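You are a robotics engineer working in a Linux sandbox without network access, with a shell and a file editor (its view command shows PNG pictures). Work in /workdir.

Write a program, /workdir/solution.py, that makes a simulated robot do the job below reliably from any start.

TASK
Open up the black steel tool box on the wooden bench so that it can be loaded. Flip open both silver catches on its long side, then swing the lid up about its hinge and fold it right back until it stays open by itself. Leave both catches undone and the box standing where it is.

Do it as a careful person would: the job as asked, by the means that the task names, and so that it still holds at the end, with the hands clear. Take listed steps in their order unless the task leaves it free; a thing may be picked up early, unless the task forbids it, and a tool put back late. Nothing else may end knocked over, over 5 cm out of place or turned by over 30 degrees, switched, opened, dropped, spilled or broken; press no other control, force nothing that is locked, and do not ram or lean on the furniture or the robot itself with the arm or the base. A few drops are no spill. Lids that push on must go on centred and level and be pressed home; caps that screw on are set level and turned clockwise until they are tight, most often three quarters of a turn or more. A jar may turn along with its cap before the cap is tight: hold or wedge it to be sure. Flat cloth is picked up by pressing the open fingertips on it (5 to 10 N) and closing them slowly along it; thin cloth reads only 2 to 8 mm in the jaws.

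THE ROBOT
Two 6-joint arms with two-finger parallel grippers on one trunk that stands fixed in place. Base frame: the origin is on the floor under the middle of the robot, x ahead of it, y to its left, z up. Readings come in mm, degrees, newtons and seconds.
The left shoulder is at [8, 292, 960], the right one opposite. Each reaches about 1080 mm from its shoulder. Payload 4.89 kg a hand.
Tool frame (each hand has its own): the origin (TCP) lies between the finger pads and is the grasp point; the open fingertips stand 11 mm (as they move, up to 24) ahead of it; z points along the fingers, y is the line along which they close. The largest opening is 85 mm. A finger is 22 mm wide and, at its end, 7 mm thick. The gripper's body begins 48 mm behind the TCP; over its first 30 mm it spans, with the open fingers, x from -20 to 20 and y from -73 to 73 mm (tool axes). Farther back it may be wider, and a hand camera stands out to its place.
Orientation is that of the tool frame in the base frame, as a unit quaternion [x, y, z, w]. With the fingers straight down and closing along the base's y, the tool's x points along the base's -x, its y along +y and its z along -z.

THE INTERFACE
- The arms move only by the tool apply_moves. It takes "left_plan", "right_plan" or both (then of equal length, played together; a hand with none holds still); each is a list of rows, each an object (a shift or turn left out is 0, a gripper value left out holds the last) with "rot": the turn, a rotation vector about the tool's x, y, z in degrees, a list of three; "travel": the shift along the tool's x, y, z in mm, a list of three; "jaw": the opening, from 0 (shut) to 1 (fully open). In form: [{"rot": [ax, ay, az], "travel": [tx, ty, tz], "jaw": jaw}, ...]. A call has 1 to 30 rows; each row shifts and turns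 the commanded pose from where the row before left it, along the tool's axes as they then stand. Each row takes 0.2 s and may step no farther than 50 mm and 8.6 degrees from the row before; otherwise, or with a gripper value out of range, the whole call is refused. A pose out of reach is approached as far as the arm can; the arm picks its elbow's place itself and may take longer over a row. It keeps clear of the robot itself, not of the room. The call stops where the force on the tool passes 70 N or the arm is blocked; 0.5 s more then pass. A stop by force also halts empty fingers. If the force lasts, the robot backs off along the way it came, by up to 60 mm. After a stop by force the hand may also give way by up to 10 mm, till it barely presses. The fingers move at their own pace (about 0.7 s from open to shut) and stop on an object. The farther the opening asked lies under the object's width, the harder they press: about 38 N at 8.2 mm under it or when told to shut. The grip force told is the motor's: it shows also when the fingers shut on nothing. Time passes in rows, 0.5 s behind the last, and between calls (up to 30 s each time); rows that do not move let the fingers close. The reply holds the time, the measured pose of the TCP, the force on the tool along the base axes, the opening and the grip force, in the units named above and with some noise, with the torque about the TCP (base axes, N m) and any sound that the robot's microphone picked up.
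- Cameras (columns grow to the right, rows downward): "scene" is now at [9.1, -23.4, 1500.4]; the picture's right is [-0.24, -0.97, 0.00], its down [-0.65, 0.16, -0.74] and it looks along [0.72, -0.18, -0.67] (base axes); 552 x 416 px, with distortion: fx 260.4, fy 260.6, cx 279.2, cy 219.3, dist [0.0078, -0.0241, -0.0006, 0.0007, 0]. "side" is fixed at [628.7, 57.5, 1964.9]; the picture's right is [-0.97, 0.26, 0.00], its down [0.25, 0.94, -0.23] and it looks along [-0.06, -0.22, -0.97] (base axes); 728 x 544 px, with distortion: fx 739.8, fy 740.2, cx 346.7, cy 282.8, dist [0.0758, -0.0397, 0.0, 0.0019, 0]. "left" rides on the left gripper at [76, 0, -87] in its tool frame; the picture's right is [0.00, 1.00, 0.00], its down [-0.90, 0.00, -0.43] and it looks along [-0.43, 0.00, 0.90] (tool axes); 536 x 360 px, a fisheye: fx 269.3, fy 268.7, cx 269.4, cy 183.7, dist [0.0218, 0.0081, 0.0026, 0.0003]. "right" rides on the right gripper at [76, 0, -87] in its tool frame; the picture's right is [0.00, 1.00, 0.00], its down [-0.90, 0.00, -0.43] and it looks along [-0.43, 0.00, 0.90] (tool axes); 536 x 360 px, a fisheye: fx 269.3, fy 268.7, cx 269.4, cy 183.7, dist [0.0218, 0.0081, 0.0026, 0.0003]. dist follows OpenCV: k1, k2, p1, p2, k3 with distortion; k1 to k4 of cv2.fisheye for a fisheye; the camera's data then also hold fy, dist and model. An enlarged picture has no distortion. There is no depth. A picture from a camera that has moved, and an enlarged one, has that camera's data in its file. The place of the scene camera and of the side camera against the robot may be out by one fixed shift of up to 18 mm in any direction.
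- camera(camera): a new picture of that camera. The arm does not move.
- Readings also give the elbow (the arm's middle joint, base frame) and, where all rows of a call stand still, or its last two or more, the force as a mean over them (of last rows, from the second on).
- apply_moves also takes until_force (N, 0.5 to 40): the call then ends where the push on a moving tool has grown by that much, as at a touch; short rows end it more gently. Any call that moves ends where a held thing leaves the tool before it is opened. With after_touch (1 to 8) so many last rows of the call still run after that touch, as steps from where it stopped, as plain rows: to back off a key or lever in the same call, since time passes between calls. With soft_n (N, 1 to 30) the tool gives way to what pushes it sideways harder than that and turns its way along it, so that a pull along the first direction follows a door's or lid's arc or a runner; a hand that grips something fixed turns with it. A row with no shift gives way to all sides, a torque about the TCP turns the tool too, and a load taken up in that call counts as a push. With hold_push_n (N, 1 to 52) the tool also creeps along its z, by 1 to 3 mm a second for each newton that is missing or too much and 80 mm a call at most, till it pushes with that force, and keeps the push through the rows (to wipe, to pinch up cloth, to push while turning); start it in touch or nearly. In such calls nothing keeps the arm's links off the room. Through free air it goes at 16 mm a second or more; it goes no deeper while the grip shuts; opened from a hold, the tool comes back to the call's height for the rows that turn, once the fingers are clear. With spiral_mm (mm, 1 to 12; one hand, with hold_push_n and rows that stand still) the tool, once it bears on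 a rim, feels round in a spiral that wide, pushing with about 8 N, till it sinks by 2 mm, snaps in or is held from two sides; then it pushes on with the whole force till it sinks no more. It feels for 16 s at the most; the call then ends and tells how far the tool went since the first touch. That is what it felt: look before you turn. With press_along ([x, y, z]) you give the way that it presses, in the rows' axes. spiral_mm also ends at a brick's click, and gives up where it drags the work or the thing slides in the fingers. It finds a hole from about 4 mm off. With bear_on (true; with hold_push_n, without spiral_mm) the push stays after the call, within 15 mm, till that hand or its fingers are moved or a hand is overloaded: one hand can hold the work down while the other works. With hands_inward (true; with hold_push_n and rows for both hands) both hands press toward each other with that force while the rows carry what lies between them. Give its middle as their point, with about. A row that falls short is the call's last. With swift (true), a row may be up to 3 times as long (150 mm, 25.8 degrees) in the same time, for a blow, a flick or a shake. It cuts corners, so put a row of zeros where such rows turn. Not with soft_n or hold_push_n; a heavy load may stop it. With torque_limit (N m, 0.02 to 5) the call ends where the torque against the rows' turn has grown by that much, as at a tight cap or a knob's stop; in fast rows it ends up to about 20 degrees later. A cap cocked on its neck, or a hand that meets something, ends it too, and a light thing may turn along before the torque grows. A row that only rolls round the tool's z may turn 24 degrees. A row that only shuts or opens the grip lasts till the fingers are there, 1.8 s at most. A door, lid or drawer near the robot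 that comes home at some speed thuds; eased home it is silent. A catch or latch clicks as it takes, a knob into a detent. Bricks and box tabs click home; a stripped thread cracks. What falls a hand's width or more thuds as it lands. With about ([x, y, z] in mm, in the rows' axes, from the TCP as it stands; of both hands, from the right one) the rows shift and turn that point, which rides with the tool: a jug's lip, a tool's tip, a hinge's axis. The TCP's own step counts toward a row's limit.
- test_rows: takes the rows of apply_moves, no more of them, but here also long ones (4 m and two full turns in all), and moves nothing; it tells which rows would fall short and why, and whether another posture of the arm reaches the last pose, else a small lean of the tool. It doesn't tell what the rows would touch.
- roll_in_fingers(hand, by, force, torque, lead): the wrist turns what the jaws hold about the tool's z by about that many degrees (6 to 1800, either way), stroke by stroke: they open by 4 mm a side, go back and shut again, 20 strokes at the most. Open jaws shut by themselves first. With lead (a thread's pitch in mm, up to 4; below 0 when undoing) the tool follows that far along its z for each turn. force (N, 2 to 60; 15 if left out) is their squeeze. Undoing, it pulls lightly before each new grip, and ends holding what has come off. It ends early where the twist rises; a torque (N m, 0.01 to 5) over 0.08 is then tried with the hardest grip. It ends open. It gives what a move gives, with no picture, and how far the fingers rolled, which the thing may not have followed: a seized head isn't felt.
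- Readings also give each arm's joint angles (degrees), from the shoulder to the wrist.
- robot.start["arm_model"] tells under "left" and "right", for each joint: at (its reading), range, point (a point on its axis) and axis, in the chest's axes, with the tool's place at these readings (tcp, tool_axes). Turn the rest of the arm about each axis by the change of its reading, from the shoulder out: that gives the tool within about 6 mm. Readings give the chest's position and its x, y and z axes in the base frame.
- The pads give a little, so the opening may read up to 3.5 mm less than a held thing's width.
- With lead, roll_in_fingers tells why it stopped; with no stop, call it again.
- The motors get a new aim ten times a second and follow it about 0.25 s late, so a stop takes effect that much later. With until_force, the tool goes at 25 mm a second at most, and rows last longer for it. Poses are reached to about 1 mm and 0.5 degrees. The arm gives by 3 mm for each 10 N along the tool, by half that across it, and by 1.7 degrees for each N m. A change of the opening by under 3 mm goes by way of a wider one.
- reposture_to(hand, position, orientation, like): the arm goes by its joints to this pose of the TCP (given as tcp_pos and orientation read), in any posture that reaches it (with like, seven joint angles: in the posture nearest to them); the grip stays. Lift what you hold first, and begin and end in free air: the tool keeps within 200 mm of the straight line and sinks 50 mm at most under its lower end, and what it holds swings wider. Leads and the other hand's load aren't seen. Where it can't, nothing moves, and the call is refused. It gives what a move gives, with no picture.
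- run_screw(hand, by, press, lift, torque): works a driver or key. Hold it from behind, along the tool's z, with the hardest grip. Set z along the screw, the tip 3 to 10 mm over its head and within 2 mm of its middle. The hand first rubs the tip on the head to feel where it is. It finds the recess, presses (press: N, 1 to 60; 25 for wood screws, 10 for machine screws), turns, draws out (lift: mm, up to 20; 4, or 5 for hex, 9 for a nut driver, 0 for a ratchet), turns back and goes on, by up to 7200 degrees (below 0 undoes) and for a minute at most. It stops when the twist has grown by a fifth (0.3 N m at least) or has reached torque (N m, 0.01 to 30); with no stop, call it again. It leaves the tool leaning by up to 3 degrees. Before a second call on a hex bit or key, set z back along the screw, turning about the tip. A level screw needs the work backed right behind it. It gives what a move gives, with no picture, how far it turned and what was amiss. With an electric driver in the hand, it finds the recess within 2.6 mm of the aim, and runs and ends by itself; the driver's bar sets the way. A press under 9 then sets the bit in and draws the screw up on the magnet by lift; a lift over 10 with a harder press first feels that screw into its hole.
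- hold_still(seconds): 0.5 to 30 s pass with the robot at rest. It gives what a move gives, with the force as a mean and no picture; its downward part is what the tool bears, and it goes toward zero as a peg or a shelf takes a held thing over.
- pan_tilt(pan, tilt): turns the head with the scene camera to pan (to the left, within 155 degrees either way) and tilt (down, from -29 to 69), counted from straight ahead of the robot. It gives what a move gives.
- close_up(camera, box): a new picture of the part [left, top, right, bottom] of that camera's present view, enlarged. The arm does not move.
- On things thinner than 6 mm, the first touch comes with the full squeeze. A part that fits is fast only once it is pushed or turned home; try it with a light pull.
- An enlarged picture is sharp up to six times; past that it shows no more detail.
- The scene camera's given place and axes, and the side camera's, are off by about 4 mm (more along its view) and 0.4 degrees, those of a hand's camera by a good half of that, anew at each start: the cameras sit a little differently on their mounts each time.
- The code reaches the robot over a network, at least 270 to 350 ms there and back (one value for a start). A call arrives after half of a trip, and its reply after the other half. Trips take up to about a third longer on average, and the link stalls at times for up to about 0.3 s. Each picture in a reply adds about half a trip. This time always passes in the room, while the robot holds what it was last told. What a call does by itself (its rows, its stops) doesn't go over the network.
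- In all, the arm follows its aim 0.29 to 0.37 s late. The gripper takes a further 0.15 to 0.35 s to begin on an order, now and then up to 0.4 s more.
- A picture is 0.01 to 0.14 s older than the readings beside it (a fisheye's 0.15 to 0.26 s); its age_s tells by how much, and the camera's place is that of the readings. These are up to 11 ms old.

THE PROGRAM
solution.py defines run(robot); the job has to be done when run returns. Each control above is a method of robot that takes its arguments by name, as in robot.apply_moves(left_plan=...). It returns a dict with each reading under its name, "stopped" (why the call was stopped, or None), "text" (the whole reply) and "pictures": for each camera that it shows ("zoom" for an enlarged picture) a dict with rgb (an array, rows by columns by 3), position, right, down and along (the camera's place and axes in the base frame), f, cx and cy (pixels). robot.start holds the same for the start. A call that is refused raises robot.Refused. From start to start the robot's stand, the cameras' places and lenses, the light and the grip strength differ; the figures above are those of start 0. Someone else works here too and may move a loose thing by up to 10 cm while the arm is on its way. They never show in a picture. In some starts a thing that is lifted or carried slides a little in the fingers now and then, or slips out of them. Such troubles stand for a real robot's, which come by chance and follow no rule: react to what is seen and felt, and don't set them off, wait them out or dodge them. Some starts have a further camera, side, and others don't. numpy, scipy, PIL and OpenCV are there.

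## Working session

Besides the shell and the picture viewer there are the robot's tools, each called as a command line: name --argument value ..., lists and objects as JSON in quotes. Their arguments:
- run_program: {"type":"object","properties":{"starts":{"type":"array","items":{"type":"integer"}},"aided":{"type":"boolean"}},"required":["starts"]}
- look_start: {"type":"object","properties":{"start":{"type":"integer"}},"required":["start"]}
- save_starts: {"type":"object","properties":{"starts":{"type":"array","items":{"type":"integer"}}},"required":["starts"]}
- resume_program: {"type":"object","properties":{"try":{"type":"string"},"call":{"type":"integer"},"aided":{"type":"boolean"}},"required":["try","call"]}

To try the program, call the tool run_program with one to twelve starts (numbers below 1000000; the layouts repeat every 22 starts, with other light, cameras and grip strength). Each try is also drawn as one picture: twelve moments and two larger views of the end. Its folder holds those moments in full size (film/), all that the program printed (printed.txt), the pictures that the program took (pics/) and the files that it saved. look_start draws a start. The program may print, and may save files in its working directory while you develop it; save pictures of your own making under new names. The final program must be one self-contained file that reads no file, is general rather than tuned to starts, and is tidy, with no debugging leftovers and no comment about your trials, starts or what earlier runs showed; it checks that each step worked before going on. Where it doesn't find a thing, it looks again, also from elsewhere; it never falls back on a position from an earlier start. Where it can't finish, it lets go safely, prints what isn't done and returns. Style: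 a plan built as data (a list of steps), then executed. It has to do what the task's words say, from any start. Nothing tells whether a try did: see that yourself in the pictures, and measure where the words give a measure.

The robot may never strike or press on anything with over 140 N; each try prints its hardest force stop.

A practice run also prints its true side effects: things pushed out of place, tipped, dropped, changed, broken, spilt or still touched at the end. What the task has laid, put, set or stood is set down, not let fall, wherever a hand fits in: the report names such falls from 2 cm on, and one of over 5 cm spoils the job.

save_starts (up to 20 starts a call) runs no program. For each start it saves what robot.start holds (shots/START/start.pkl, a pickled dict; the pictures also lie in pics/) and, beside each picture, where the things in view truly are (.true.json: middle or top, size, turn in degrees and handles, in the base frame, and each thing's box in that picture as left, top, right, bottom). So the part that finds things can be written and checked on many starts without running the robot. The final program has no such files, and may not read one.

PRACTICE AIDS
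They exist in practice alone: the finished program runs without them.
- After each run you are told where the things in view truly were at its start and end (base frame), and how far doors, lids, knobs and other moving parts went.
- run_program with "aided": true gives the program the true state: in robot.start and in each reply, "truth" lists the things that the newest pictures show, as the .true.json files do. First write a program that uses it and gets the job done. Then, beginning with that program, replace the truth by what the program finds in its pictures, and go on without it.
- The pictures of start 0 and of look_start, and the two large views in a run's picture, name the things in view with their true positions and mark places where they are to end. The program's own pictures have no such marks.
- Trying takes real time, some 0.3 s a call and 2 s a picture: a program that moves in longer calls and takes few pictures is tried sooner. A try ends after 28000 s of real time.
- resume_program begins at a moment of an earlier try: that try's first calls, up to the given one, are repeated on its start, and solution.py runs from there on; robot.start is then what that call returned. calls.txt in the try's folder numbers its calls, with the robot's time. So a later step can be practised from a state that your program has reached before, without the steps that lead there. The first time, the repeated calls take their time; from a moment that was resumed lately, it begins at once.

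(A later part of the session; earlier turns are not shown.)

View /workdir/v/scenes0.png

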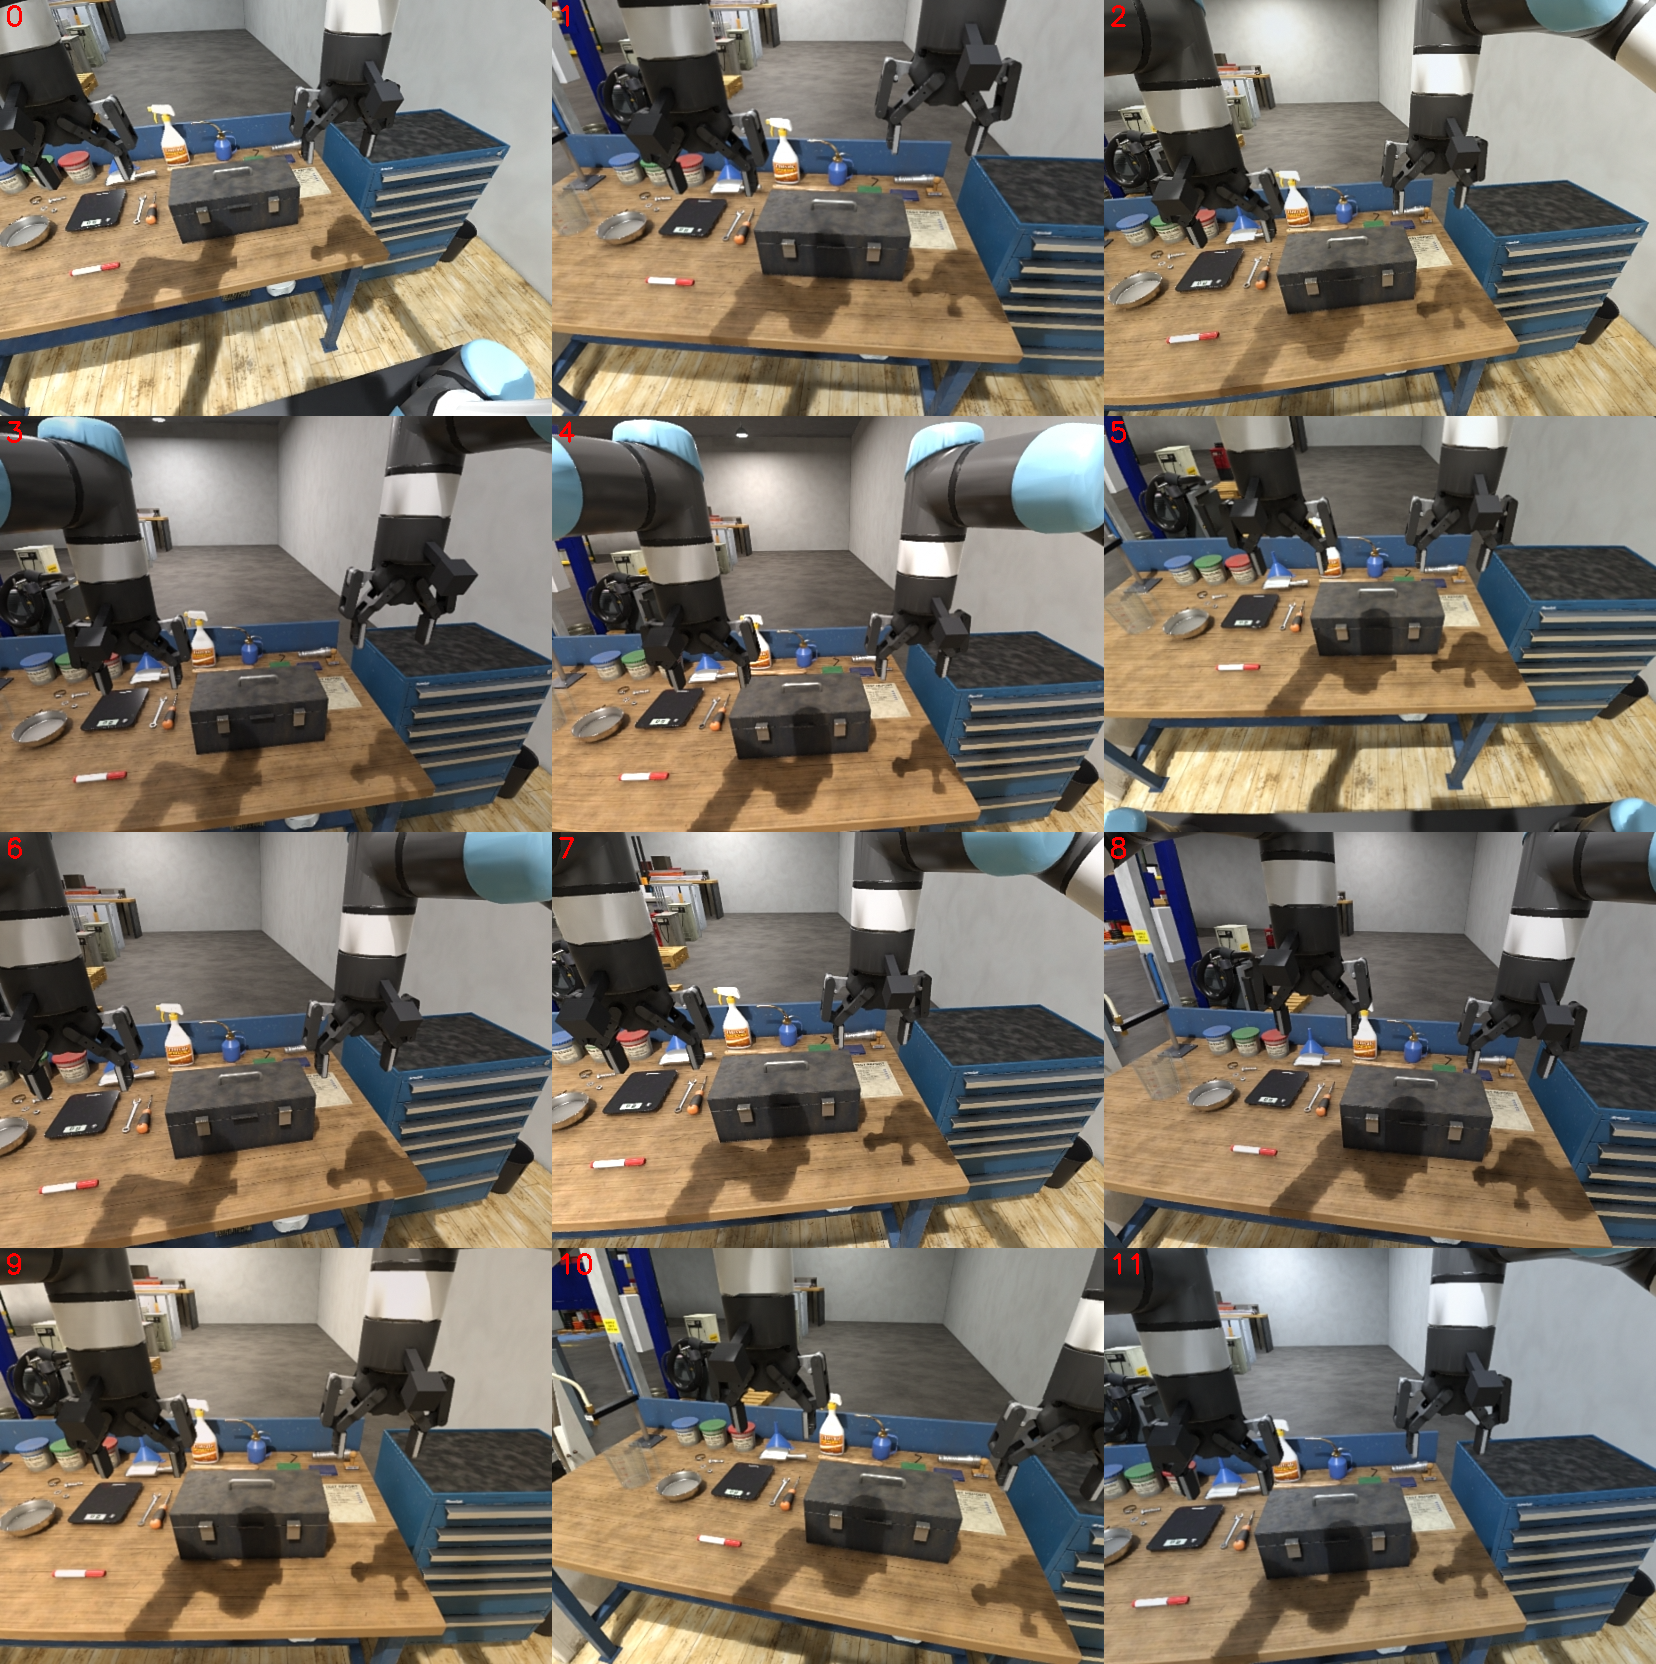

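View /workdir/v/scenes1.png

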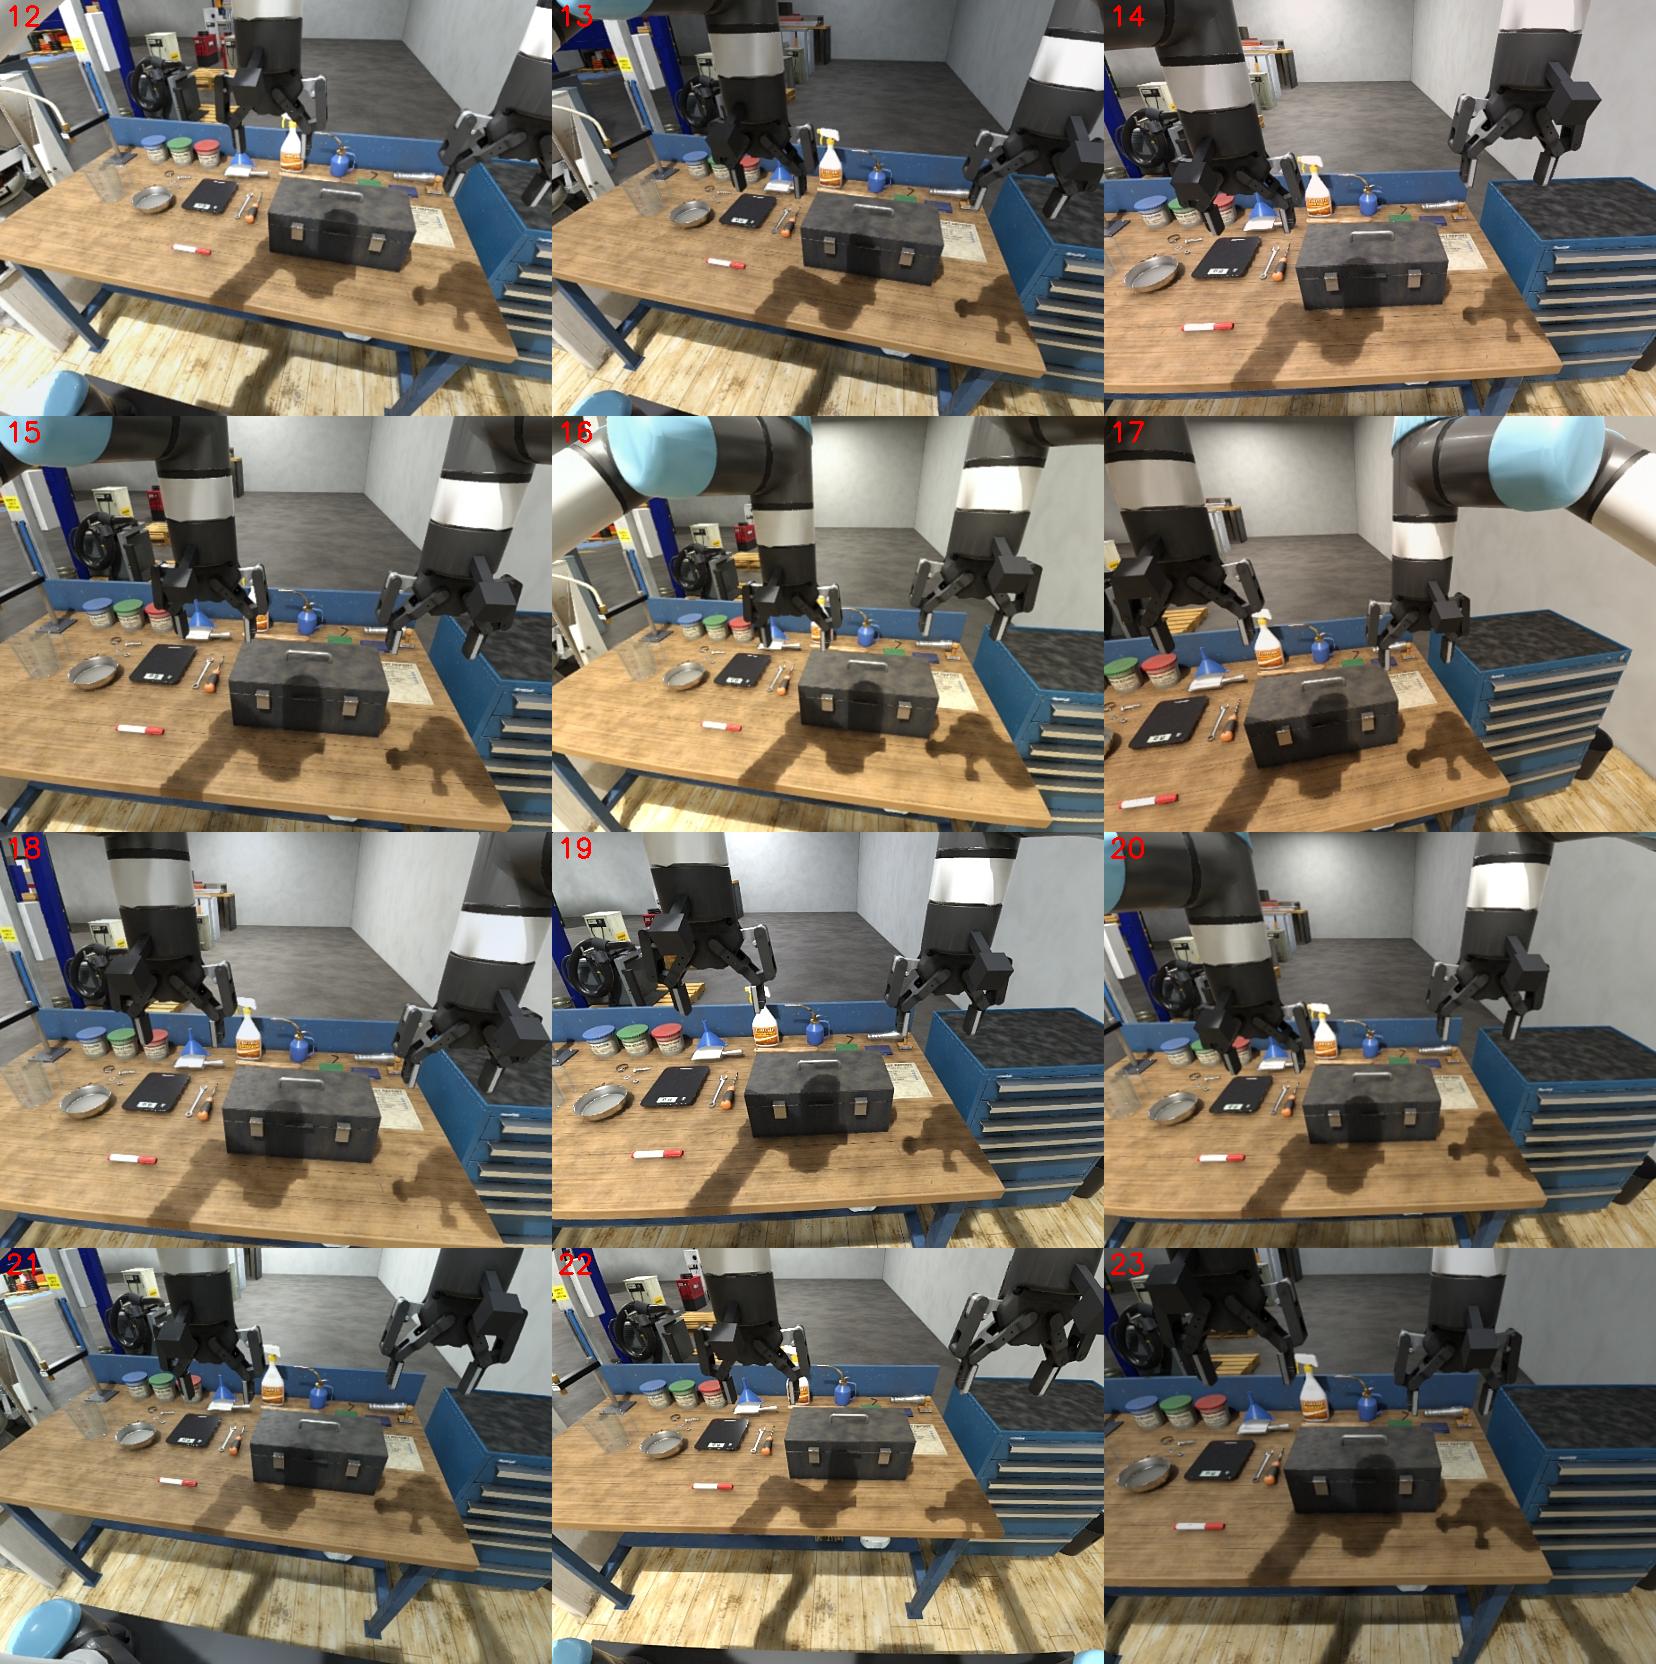

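```bash
cd /workdir; cat > lib_dev.py <<'E'
import numpy as np, cv2, pickle
from scipy.spatial.transform import Rotation as Rot

def pose(r, hand):
    return np.array(r[hand+'_tcp_pos'], float), Rot.from_quat(r[hand+'_orientation'])

def rows_between(p0, R0, p1, R1, step=40., turn=8., jaw=None, nmin=1):
    d = (R0.inv()*R1).as_rotvec(degrees=True)
    n = max(nmin, int(np.ceil(np.linalg.norm(p1-p0)/step)), int(np.ceil(np.linalg.norm(d)/turn)))
    rows=[]; R=R0
    for i in range(n):
        row={'travel':R.inv().apply((p1-p0)/n).tolist(),'rot':(d/n).tolist()}
        if jaw is not None: row['jaw']=jaw
        rows.append(row); R=R*Rot.from_rotvec(d/n,degrees=True)
    return rows

def frame(z, y):
    z=np.array(z,float); z/=np.linalg.norm(z); y=np.array(y,float); y-=z*(y@z); y/=np.linalg.norm(y)
    return Rot.from_matrix(np.column_stack([np.cross(y,z),y,z]))

class Bot:
    def __init__(s, robot): s.robot=robot; s.r=robot.start
    def go(s, hand, p, R, step=40., turn=8., jaw=None, **kw):
        p0,R0=pose(s.r,hand)
        rows=rows_between(p0,R0,np.array(p,float),R,step,turn,jaw)
        for i in range(0,len(rows),30):
            s.r=s.robot.apply_moves(**{hand+'_plan':rows[i:i+30]},**kw)
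            if s.r['stopped']: print('STOPPED',s.r['stopped']); break
        print(hand,'to',np.round(p,1),'at',s.r[hand+'_tcp_pos'],'F',s.r[hand+'_contact_force'],'q',s.r[hand+'_joint angles'],'gap',s.r[hand+'_finger_gap'])
        return s.r
E
cat lib_dev.py > solution.py; cat >> solution.py <<'E'

def run(robot):
    b=Bot(robot)
    r=robot.close_up(camera='scene',box=[160,140,320,260]); print(r['text']); print(r.keys())
    r=robot.close_up(camera='side',box=[250,260,370,410])
    t=np.radians(50)
    R=frame([np.sin(t),0,-np.cos(t)],[0,1,0])
    r=b.go('right',[520,-160,1100],R); print(r['text'], r['pictures'].keys())
    r=b.go('right',[570,-160,1040],R)
    robot.camera(camera='right')
    robot.close_up(camera='right',box=[170,120,370,280])
    R=frame([0.3,0.8,-0.5],[-1,0.3,0])
    R=frame([0.25,0.7,-0.6],[-1,0,0])
    print(R.as_matrix())
    r=b.go('right',[560,-260,1100],R)
    r=b.go('right',[590,-260,1040],R)
    robot.camera(camera='right')
    robot.close_up(camera='right',box=[150,100,400,300])
E
```

```text
(no output)
```

run_program --starts '[0]' --aided true

```text
start 0: the program ran to its end; ended at 11 s after 10 calls; force stops 0; side effects: none; picture: runs/003_start0/film.png
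truly, at the start (base frame, mm): left tool box catch middle [640.0, 60.0, 973.0], turned to 0.2 degrees (shut 0.0, open 100.0); right tool box catch middle [640.0, -160.0, 973.0], turned to 0.2 degrees (shut 0.0, open 100.0); tool box lid middle [748.0, -50.0, 1009.0], turned to -0.0 degrees (shut 0.0, open 105.0)
truly, at the end (base frame, mm): left tool box catch middle [640.0, 60.0, 973.0], turned to 0.2 degrees (shut 0.0, open 100.0); right tool box catch middle [640.0, -160.0, 973.0], turned to 0.2 degrees (shut 0.0, open 100.0); tool box lid middle [748.0, -50.0, 1009.0], turned to -0.0 degrees (shut 0.0, open 105.0); tool box middle [747.0, -50.0, 911.0], turned -90.0 degrees; test report card middle [900.0, -365.0, 850.0], turned -90.0 degrees
truly, parts that move: left tool box catch turns from 0 (shut) to 100 (open) degrees: 0.2 at the start, 0.2 to 0.2 on the way, 0.2 at the end; right tool box catch turns from 0 (shut) to 100 (open) degrees: 0.2 at the start, 0.2 to 0.2 on the way, 0.2 at the end; tool box lid turns from 0 (shut) to 105 (open) degrees: -0 at the start, -0 to -0 on the way, -0 at the end
3.45 times; it has an f, cx and cy of its own
dict_keys(['stopped', 'text', '3.45 times; it has an f, cx and cy of its own', 'truth', 'pictures'])
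right to [ 520 -160 1100] at [517.8, -160.6, 1101.7] F [0.0, -0.2, -0.4] q [22.7, -7.2, 0.0, 127.6, 168.1, 107.3, 15.1] gap 85.0
clock: 3.0
left_tcp_pos: [355.5, 154.3, 1304.7]
left_orientation: [0.0, 1.0, 0.0, 0.0]
left_contact_force: [0.0, 0.0, 0.7]
left_wrist_torque: [0.02, -0.01, -0.01]
left_finger_gap: 85.1
left_gripper_force: 0.0
left_joint angles: [22.2, -10.8, 0.0, 75.2, 64.5, 90.0, 22.2]
left_elbow: [-16.5, 444.7, 1379.2]
right_tcp_pos: [517.8, -160.6, 1101.7]
right_orientation: [0.0, 0.906, 0.0, 0.423]
right_contact_force: [0.0, -0.2, -0.4]
right_wrist_torque: [0.01, -0.01, 0.0]
right_finger_gap: 85.0
right_gripper_force: 0.1
right_joint angles: [22.7, -7.2, 0.0, 127.6, 168.1, 107.3, 15.1]
right_elbow: [6.7, -433.1, 1383.5]
right joints allow a turn about the tool's z of: [160.0, -190.0]
chest position: [-0.2, -0.3, 959.9]
chest axes: [[1.0, 0.0, 0.0002], [0.0, 1.0, 0.0001], [-0.0002, -0.0001, 1.0]]
head pan, tilt: [-13.8, 42.0] dict_keys([])
right to [ 570 -160 1040] at [571.3, -160.6, 1037.8] F [0.0, -0.4, -0.2] q [19.8, 5.2, 0.0, 127.2, 180.7, 105.1, 13.0] gap 85.0
[[ 5.55111512e-17 -9.65146025e-01  2.61711961e-01]
 [-6.50791373e-01  1.98706535e-01  7.32793492e-01]
 [-7.59256602e-01 -1.70319887e-01 -6.28108707e-01]]
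right to [ 560 -260 1100] at [560.6, -259.1, 1101.9] F [-1.3, -0.5, 0.1] q [-20.0, -7.4, 0.0, 116.4, 108.7, 38.8, -103.1] gap 85.0
right to [ 590 -260 1040] at [588.9, -258.9, 1040.1] F [0.1, 0.6, 0.6] q [-18.7, 0.9, 0.0, 118.7, 120.3, 39.0, -101.4] gap 85.0
```

```bash
cd /workdir; ls -R runs/003_start0; cat runs/003_start0/calls.txt; cat runs/003_start0/pics/*zoom*.json
```

```text
runs/003_start0:
calls.txt
film
film.png
pics
printed.txt
solution.py

runs/003_start0/film:
00_0s.png
01_0s.png
02_5s.png
03_5s.png
04_5s.png
05_5s.png
06_10s.png
07_10s.png
08_10s.png
09_10s.png
10_11s.png
11_11s.png

runs/003_start0/pics:
000_left.json
000_left.png
000_right.json
000_right.png
000_scene.json
000_scene.png
000_side.json
000_side.png
001_zoom.json
001_zoom.png
002_zoom.json
002_zoom.png
005_right.json
005_right.png
006_zoom.json
006_zoom.png
010_right.json
010_right.png
011_zoom.json
011_zoom.png
1 0.2 s close_up
2 0.6 s close_up
3 3.0 s apply_moves
4 4.5 s apply_moves
5 4.8 s camera
6 5.3 s close_up
7 8.3 s apply_moves
8 9.7 s apply_moves
9 10.0 s camera
10 10.4 s close_up
{"position": [9.1, -23.4, 1500.4], "right": [-0.2386, -0.9711, 0.0], "down": [-0.6504, 0.1598, -0.7426], "along": [0.7212, -0.1772, -0.6697], "f": 897.8, "cx": 411.3, "cy": 274.9, "age_s": 0.106}{"position": [628.7, 57.5, 1964.9], "right": [-0.9659, 0.2588, 0.0], "down": [0.2521, 0.9408, -0.2265], "along": [-0.0586, -0.2188, -0.974], "f": 2683.3, "cx": 496.8, "cy": 82.7, "age_s": 0.105}{"position": [456.1, -160.0, 1035.9], "right": [-0.0002, 1.0, 0.0001], "down": [0.2496, -0.0001, 0.9683], "along": [0.9683, 0.0002, -0.2496], "f": 661.5, "cx": 266.1, "cy": 221.9, "age_s": 0.226}{"position": [566.1, -371.6, 1037.8], "right": [-0.9665, 0.1959, -0.1656], "down": [-0.1089, 0.2715, 0.9563], "along": [0.2323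, 0.9423, -0.2411], "f": 504.1, "cx": 253.9, "cy": 229.7, "age_s": 0.207}
```

View /workdir/runs/003_start0/film.png

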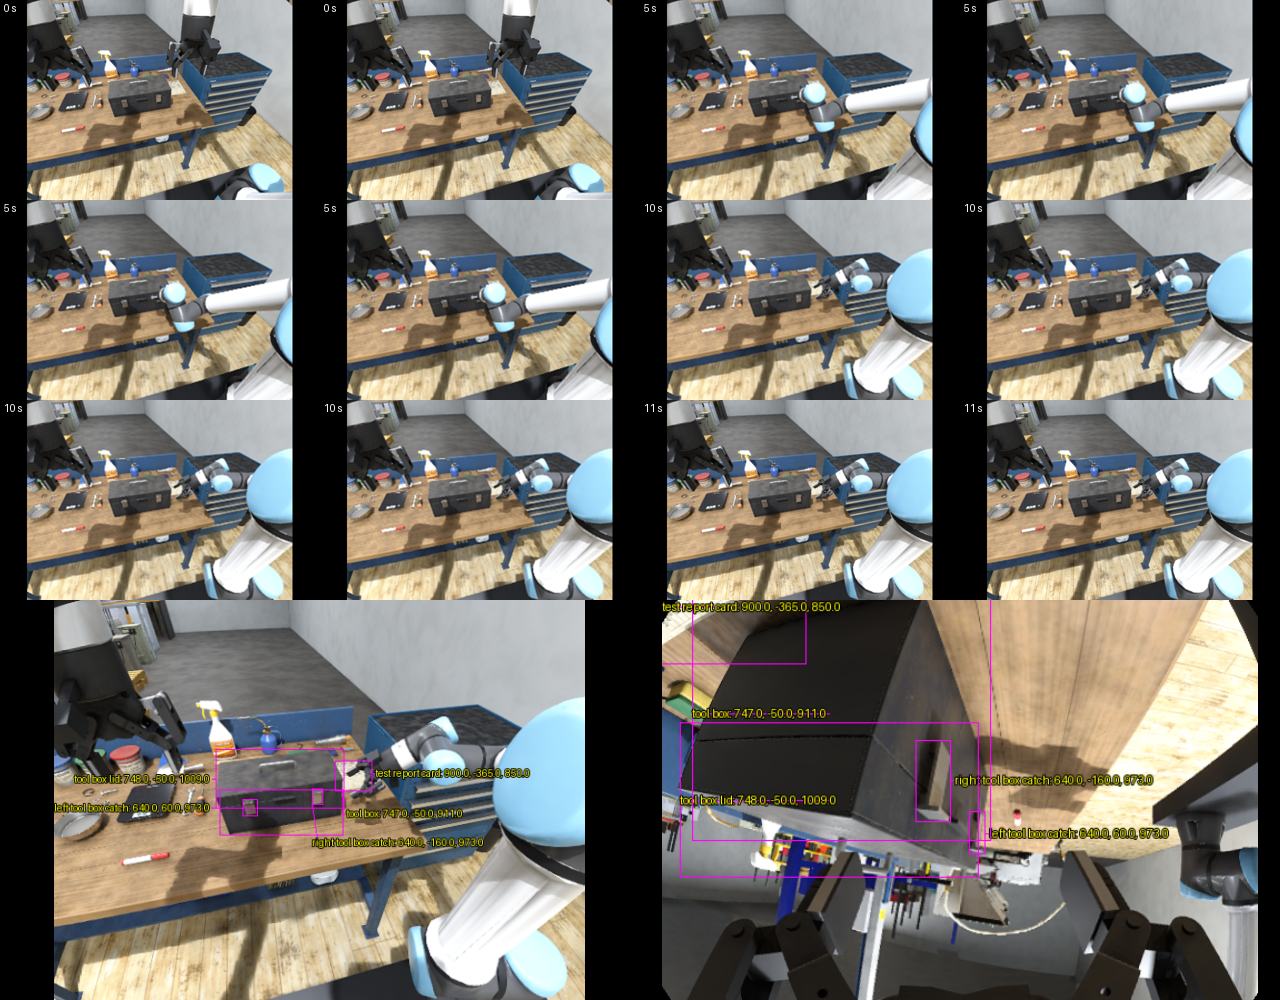

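```bash
cd /workdir; cat > /tmp/m.py <<'E'
import sys,cv2,numpy as np
# usage: m.py out ncols file[:r][:g] ...
out,n=sys.argv[1],int(sys.argv[2]); ims=[]
for f in sys.argv[3:]:
    parts=f.split(':'); im=cv2.imread(parts[0])
    if 'r' in parts[1:]: im=im[::-1,::-1]
    if 'g' in parts[1:]: im=(255*(im/255.)**0.55).astype(np.uint8)
    if '2' in parts[1:]: im=cv2.resize(im,None,fx=1.5,fy=1.5,interpolation=cv2.INTER_CUBIC)
    im=np.ascontiguousarray(im); cv2.putText(im,'/'.join(parts[0].split('/')[-3:]),(3,14),0,0.45,(0,0,255),1)
    ims.append(im)
h=max(i.shape[0] for i in ims); w=max(i.shape[1] for i in ims)
ims=[cv2.copyMakeBorder(i,0,h-i.shape[0],0,w-i.shape[1],0) for i in ims]
while len(ims)%n: ims.append(np.zeros_like(ims[0]))
cv2.imwrite(out,np.vstack([np.hstack(ims[i:i+n]) for i in range(0,len(ims),n)]))
E
cp /tmp/m.py m.py; P=runs/003_start0/pics; python3 m.py v/a.png 2 $P/001_zoom.png:2:g $P/002_zoom.png:2 $P/005_right.png:r:2:g $P/006_zoom.png:r:2:g $P/010_right.png:r:2:g $P/011_zoom.png:r:2:g
```

```text
(no output)
```

View /workdir/v/a.png

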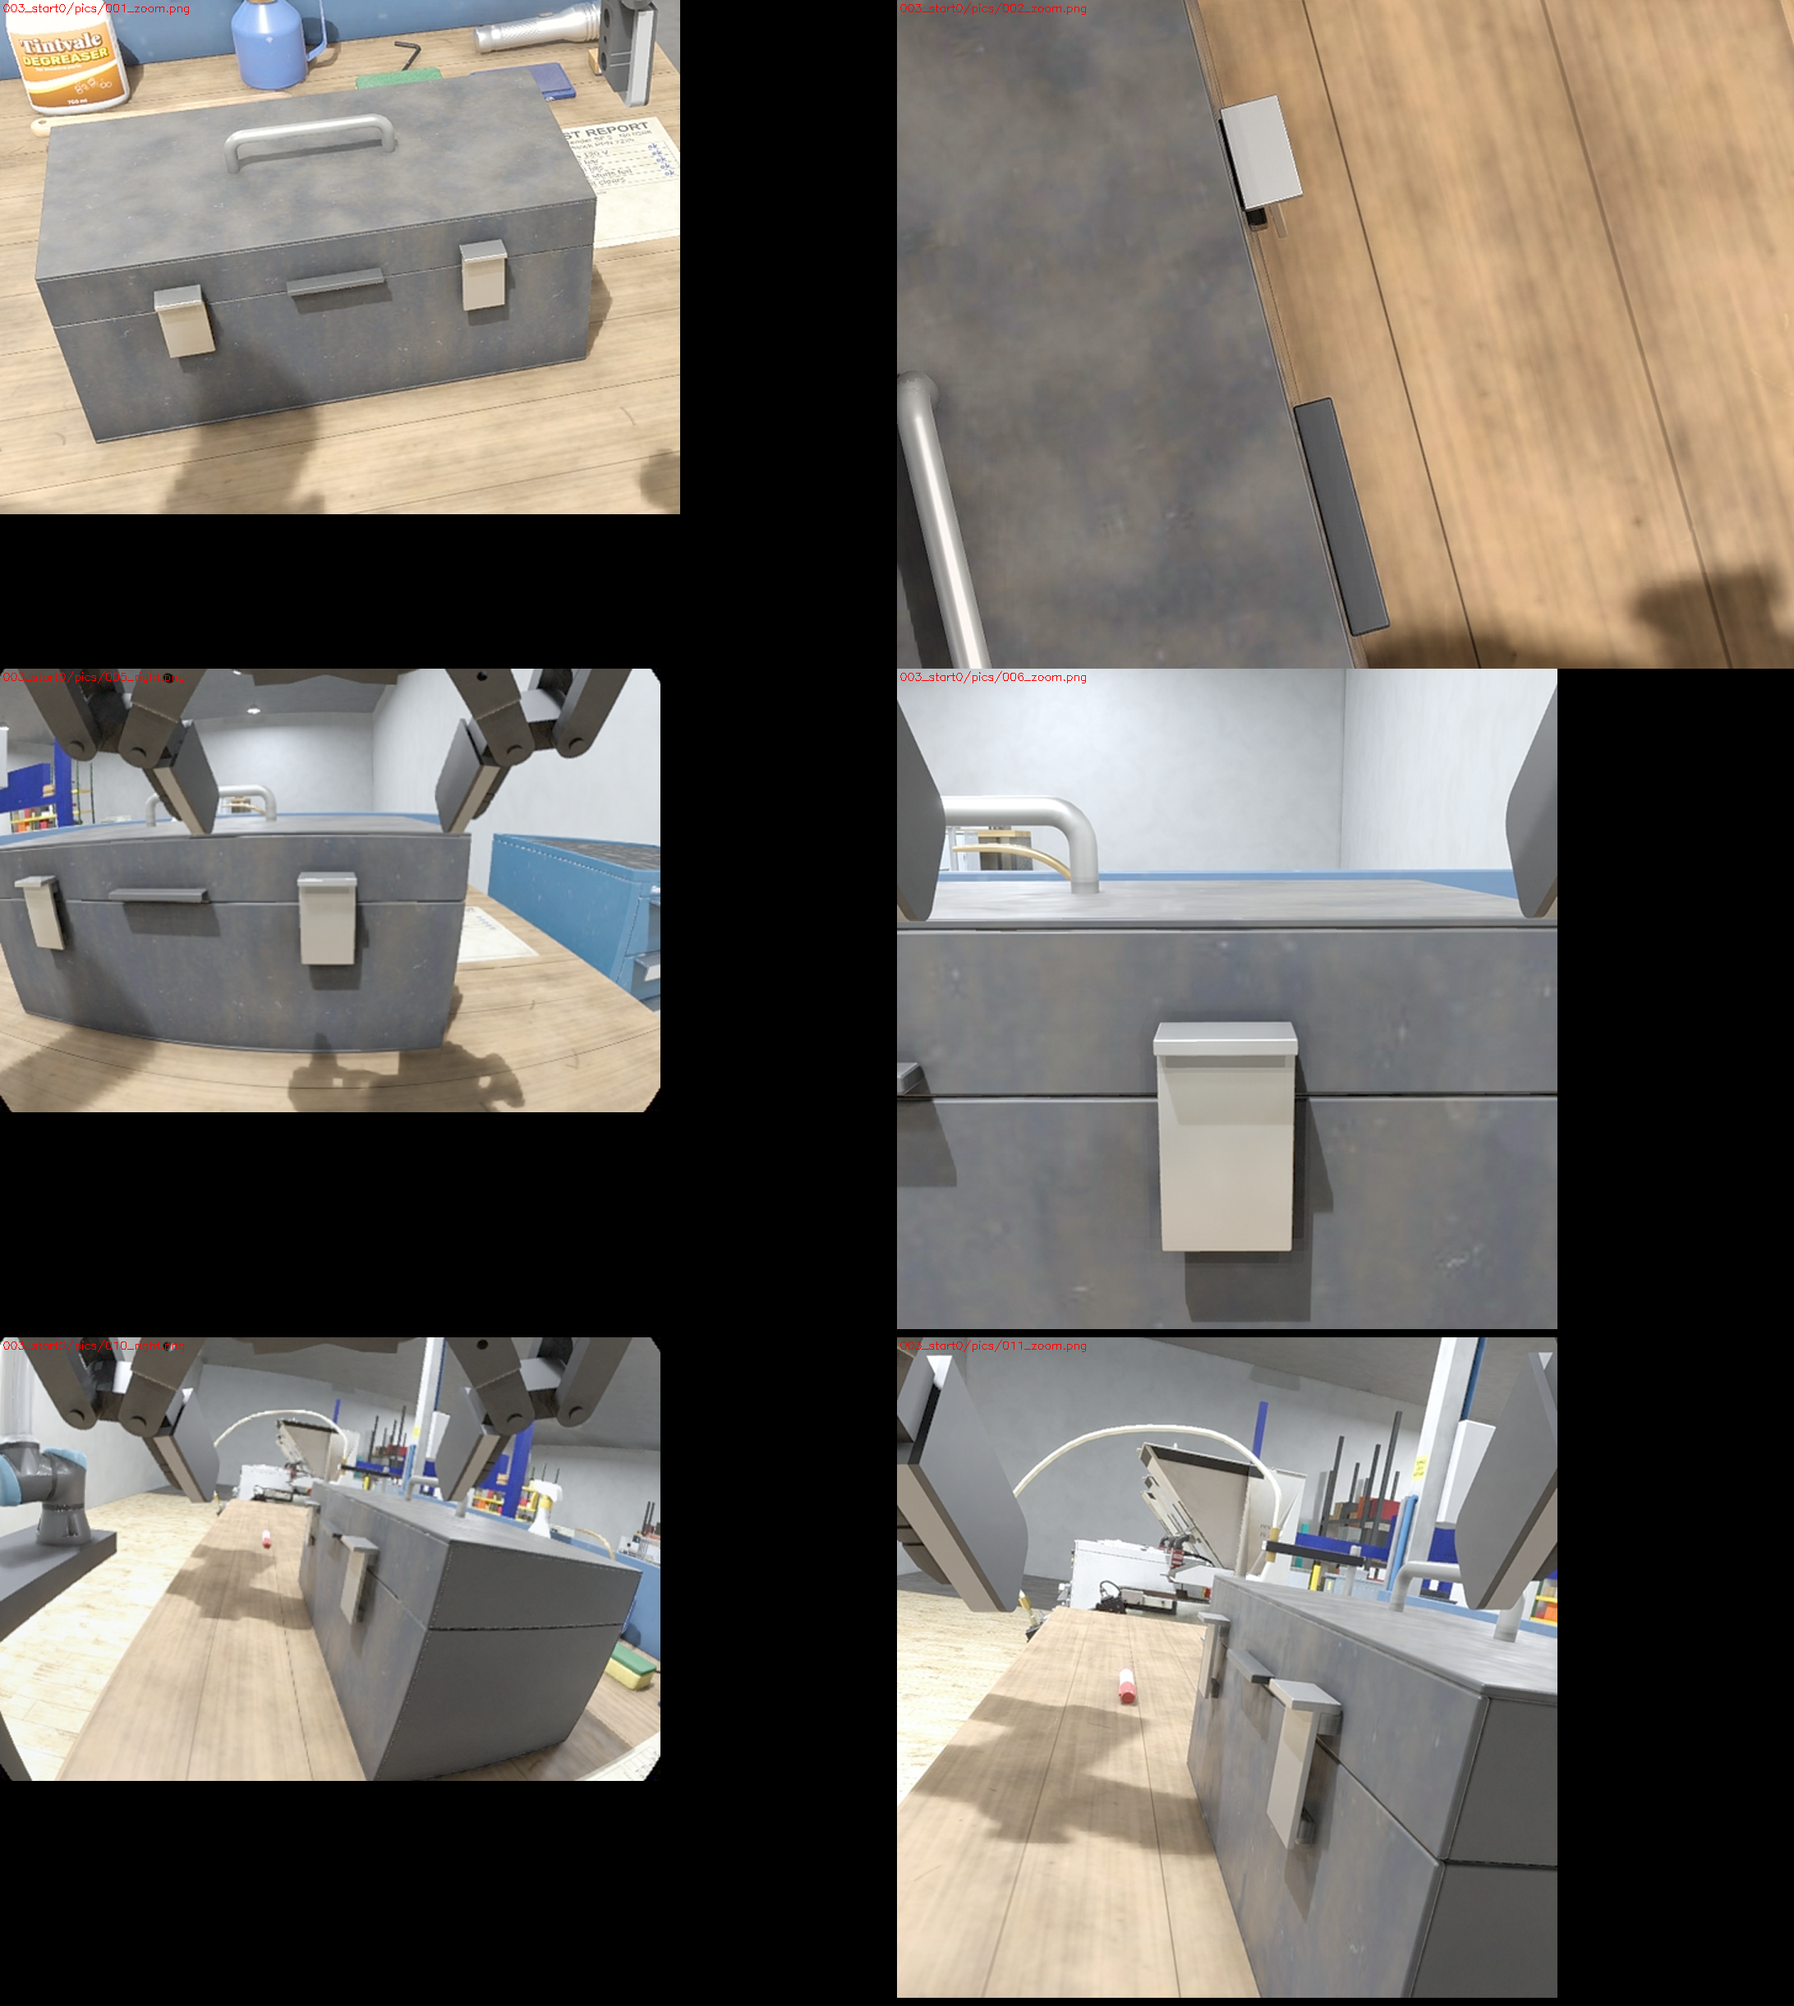

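```bash
cd /workdir; cat > geo.py <<'E'
import numpy as np, cv2, json
def load(path):
    c=json.load(open(path.replace('.png','.json')))
    for k in ('position','right','down','along','dist'):
        if k in c: c[k]=np.array(c[k],float)
    c['rgb']=cv2.imread(path)[...,::-1].copy()
    return c
def project(c,P):
    d=np.asarray(P,float)-c['position']
    x,y,z=d@c['right'],d@c['down'],d@c['along']
    k=c.get('dist')
    if c.get('model')=='fisheye':
        r=np.hypot(x,y)+1e-9; t=np.arctan2(r,z); t2=t*t
        s=t*(1+t2*(k[0]+t2*(k[1]+t2*(k[2]+t2*k[3]))))/r
        a,b=x*s,y*s
    else:
        a,b=x/z,y/z
        if k is not None:
            r2=a*a+b*b; s=1+r2*(k[0]+r2*(k[1]+r2*k[4]))
            a,b=a*s+2*k[2]*a*b+k[3]*(r2+2*a*a), b*s+k[2]*(r2+2*b*b)+2*k[3]*a*b
    return np.stack([c['cx']+c['f']*a,c['cy']+c.get('fy',c['f'])*b],-1)
def ortho(c,o,u,v,ur,vr,res):
    us=np.arange(ur[0],ur[1],res); vs=np.arange(vr[1],vr[0],-res)
    P=np.array(o,float)+us[None,:,None]*np.array(u,float)+vs[:,None,None]*np.array(v,float)
    q=project(c,P).astype(np.float32)
    im=cv2.remap(c['rgb'],q[...,0],q[...,1],cv2.INTER_CUBIC)
    im=(255*(im/255.)**0.55).astype(np.uint8)
    g=10 if (ur[1]-ur[0])<200 else 20
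    for a in range(int(np.ceil(ur[0]/g))*g,int(ur[1]),g):
        x=int((a-ur[0])/res); im[::3,x]=(255,0,0); cv2.putText(im,str(a),(x+1,10),0,0.33,(255,0,0),1)
    for a in range(int(np.ceil(vr[0]/g))*g+g,int(vr[1]),g):
        y=int((vr[1]-a)/res); im[y,::3]=(255,0,0); cv2.putText(im,str(a),(1,y-1),0,0.33,(255,0,0),1)
    return im
E
cat > /tmp/o.py <<'E'
import sys; sys.path.insert(0,'/workdir')
from geo import *
P='runs/003_start0/pics/'
a=ortho(load(P+'005_right.png'),[650,0,0],[0,1,0],[0,0,1],(-260,160),(830,1060),0.3)
b=ortho(load(P+'011_zoom.png'),[0,-175,0],[1,0,0],[0,0,1],(610,680),(920,1030),0.15)
c=ortho(load(P+'006_zoom.png'),[638,0,0],[0,1,0],[0,0,1],(-195,-125),(920,1030),0.15)
e=ortho(load(P+'011_zoom.png'),[0,-85,0],[1,0,0],[0,0,1],(610,680),(920,1030),0.15)
d=np.hstack([b,c,e]); d=d[:, :a.shape[1]] if d.shape[1]>=a.shape[1] else np.pad(d,((0,0),(0,a.shape[1]-d.shape[1]),(0,0)))
cv2.imwrite('v/a.png',np.vstack([a,d])[...,::-1])
E
python3 /tmp/o.py
```

```text
(no output)
```

View /workdir/v/a.png

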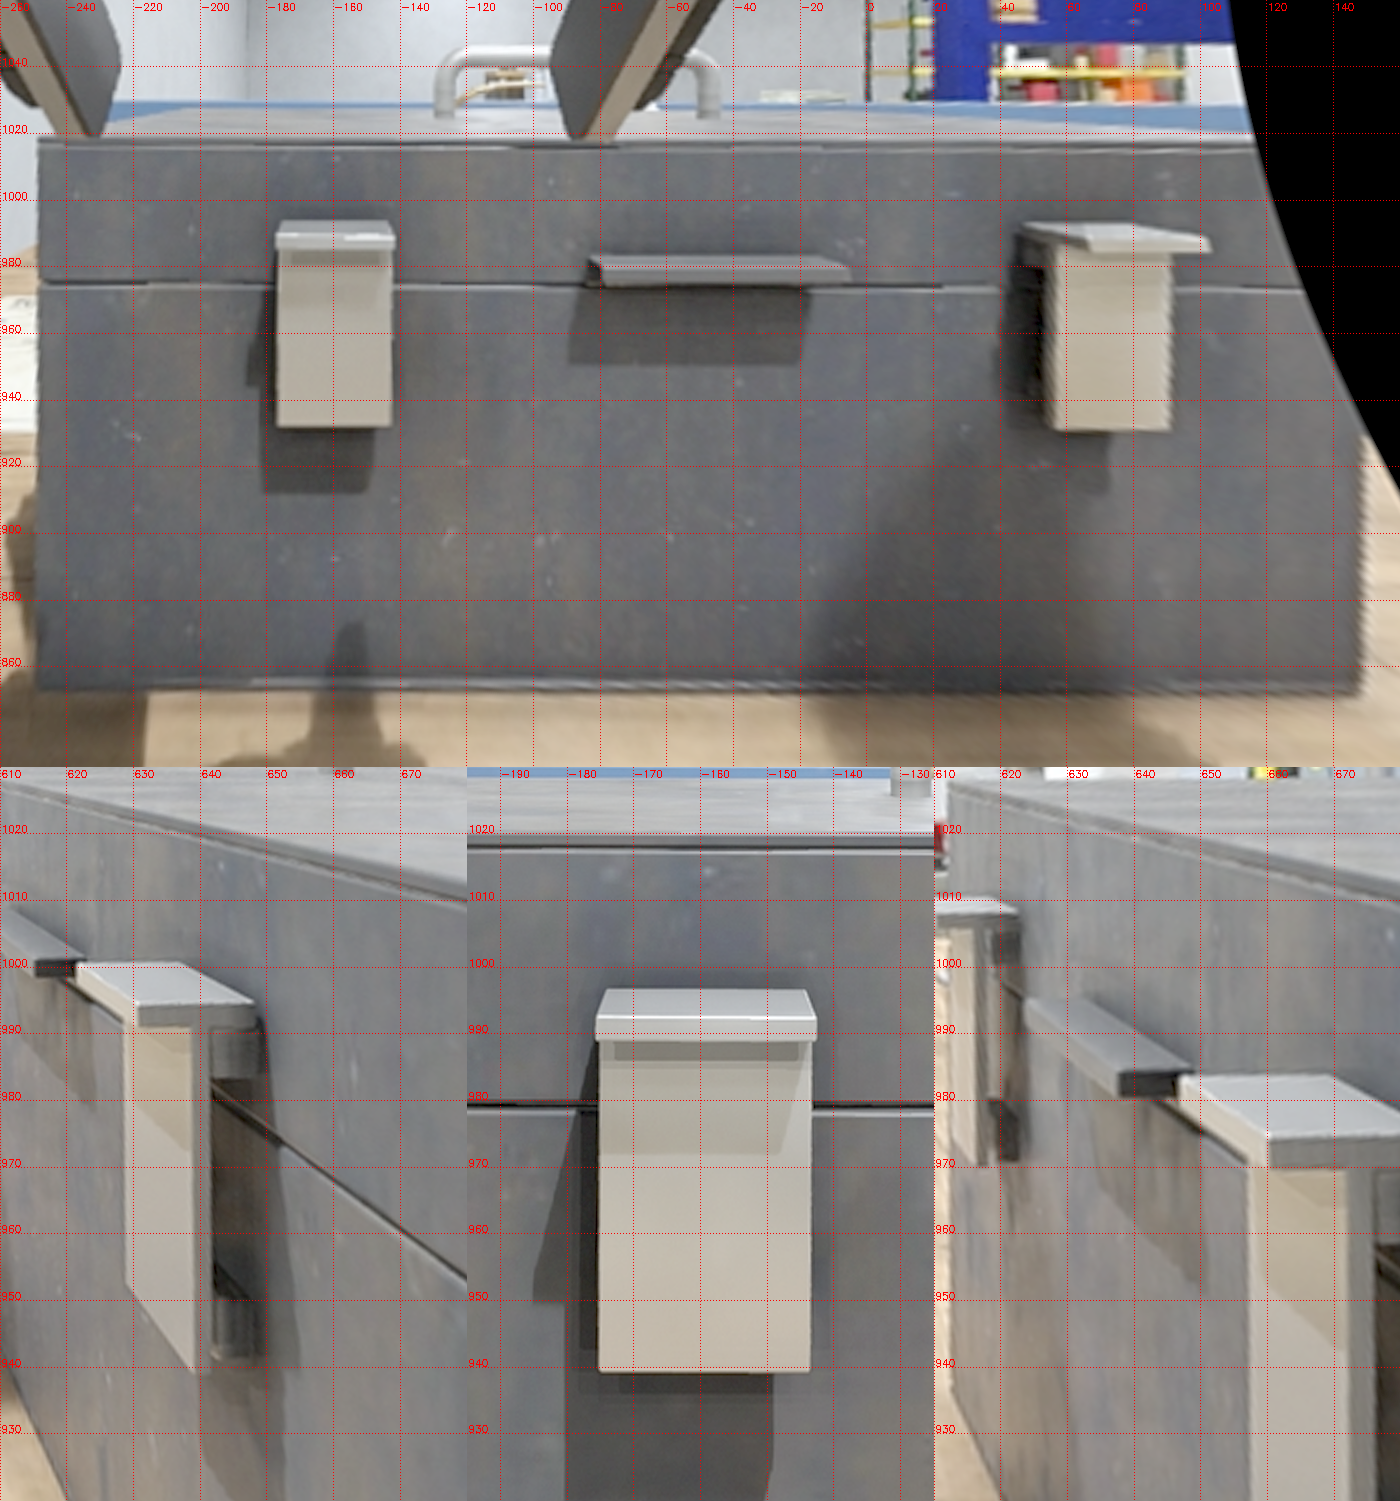

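```bash
cd /workdir; cat >> lib_dev.py <<'E'

def tilt(t):
    t=np.radians(t); return frame([np.sin(t),0,-np.cos(t)],[0,1,0])
def truth(r):
    return {t['name']:t for t in r.get('truth',[])} if isinstance(r.get('truth'),list) else {t['name']:t for t in r['truth']['things']}
def show(b,hand,tag=''):
    r=b.r
    extra=[l for l in r['text'].split('\n') if not l.startswith(('left','right','chest','head','clock'))]
    print(tag,'t',r['clock'],'p',r[hand+'_tcp_pos'],'F',r[hand+'_contact_force'],'T',r[hand+'_wrist_torque'],'gap',r[hand+'_finger_gap'],'gf',r[hand+'_gripper_force'],extra)
def angles(robot,cam='side'):
    T=truth(robot.camera(camera=cam))
    print('    ',{k:(v.get('now'),v.get('pivot')) for k,v in T.items() if 'now' in v})
class Bot2(Bot):
    """keeps the commanded pose"""
    def __init__(s,robot):
        super().__init__(robot); s.cmd={h:pose(s.r,h) for h in ('left','right')}
    def path(s,hand,poses,step=40.,turn=8.,jaw=None,hold=0,**kw):
        p0,R0=s.cmd[hand]; rows=[]
        for p,R in poses:
            rows+=rows_between(p0,R0,np.array(p,float),R,step,turn,jaw); p0,R0=np.array(p,float),R
        rows+=[{'travel':[0,0,0]}]*hold
        for i in range(0,len(rows),30):
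            s.r=s.robot.apply_moves(**{hand+'_plan':rows[i:i+30]},**kw)
            if s.r['stopped']: print('STOPPED',s.r['stopped']); break
        s.cmd[hand]=pose(s.r,hand) if s.r['stopped'] else (p0,R0)
        return s.r
    def jaw(s,hand,mm):
        s.r=s.robot.apply_moves(**{hand+'_plan':[{'jaw':mm/85}]}); return s.r
E
cat lib_dev.py > solution.py; cat >> solution.py <<'E'

def run(robot):
    b=Bot2(robot); h='right'
    print(robot.start['truth'])
    T=truth(robot.start)
    piv=np.array(T['right tool box catch']['pivot'])
    t0=15
    R=tilt(t0); z=R.apply([0,0,1])
    tip=piv+[-10,0,36]
    p=tip-22.5*z
    b.path(h,[(p-60*z,R)],jaw=50/85,hold=2); show(b,h,'above'); print(p-60*z)
    b.path(h,[(p,R)],step=15,hold=2); show(b,h,'at'); print(p)
    robot.camera(camera=h)
    b.jaw(h,28); show(b,h,'grip')
    robot.camera(camera=h)
    for a in [2,4,6,8,10,13,16,20,25,30,40,50]:
        Q=Rot.from_rotvec([0,-a,0],degrees=True)
        b.path(h,[(piv+Q.apply(p-piv),Q*R)],hold=3); show(b,h,f'a={a}'); angles(robot)
    b.jaw(h,55); show(b,h,'open'); angles(robot)
    b.r=robot.hold_still(seconds=2); angles(robot)
    robot.camera(camera=h)
E
```

```text
(no output)
```

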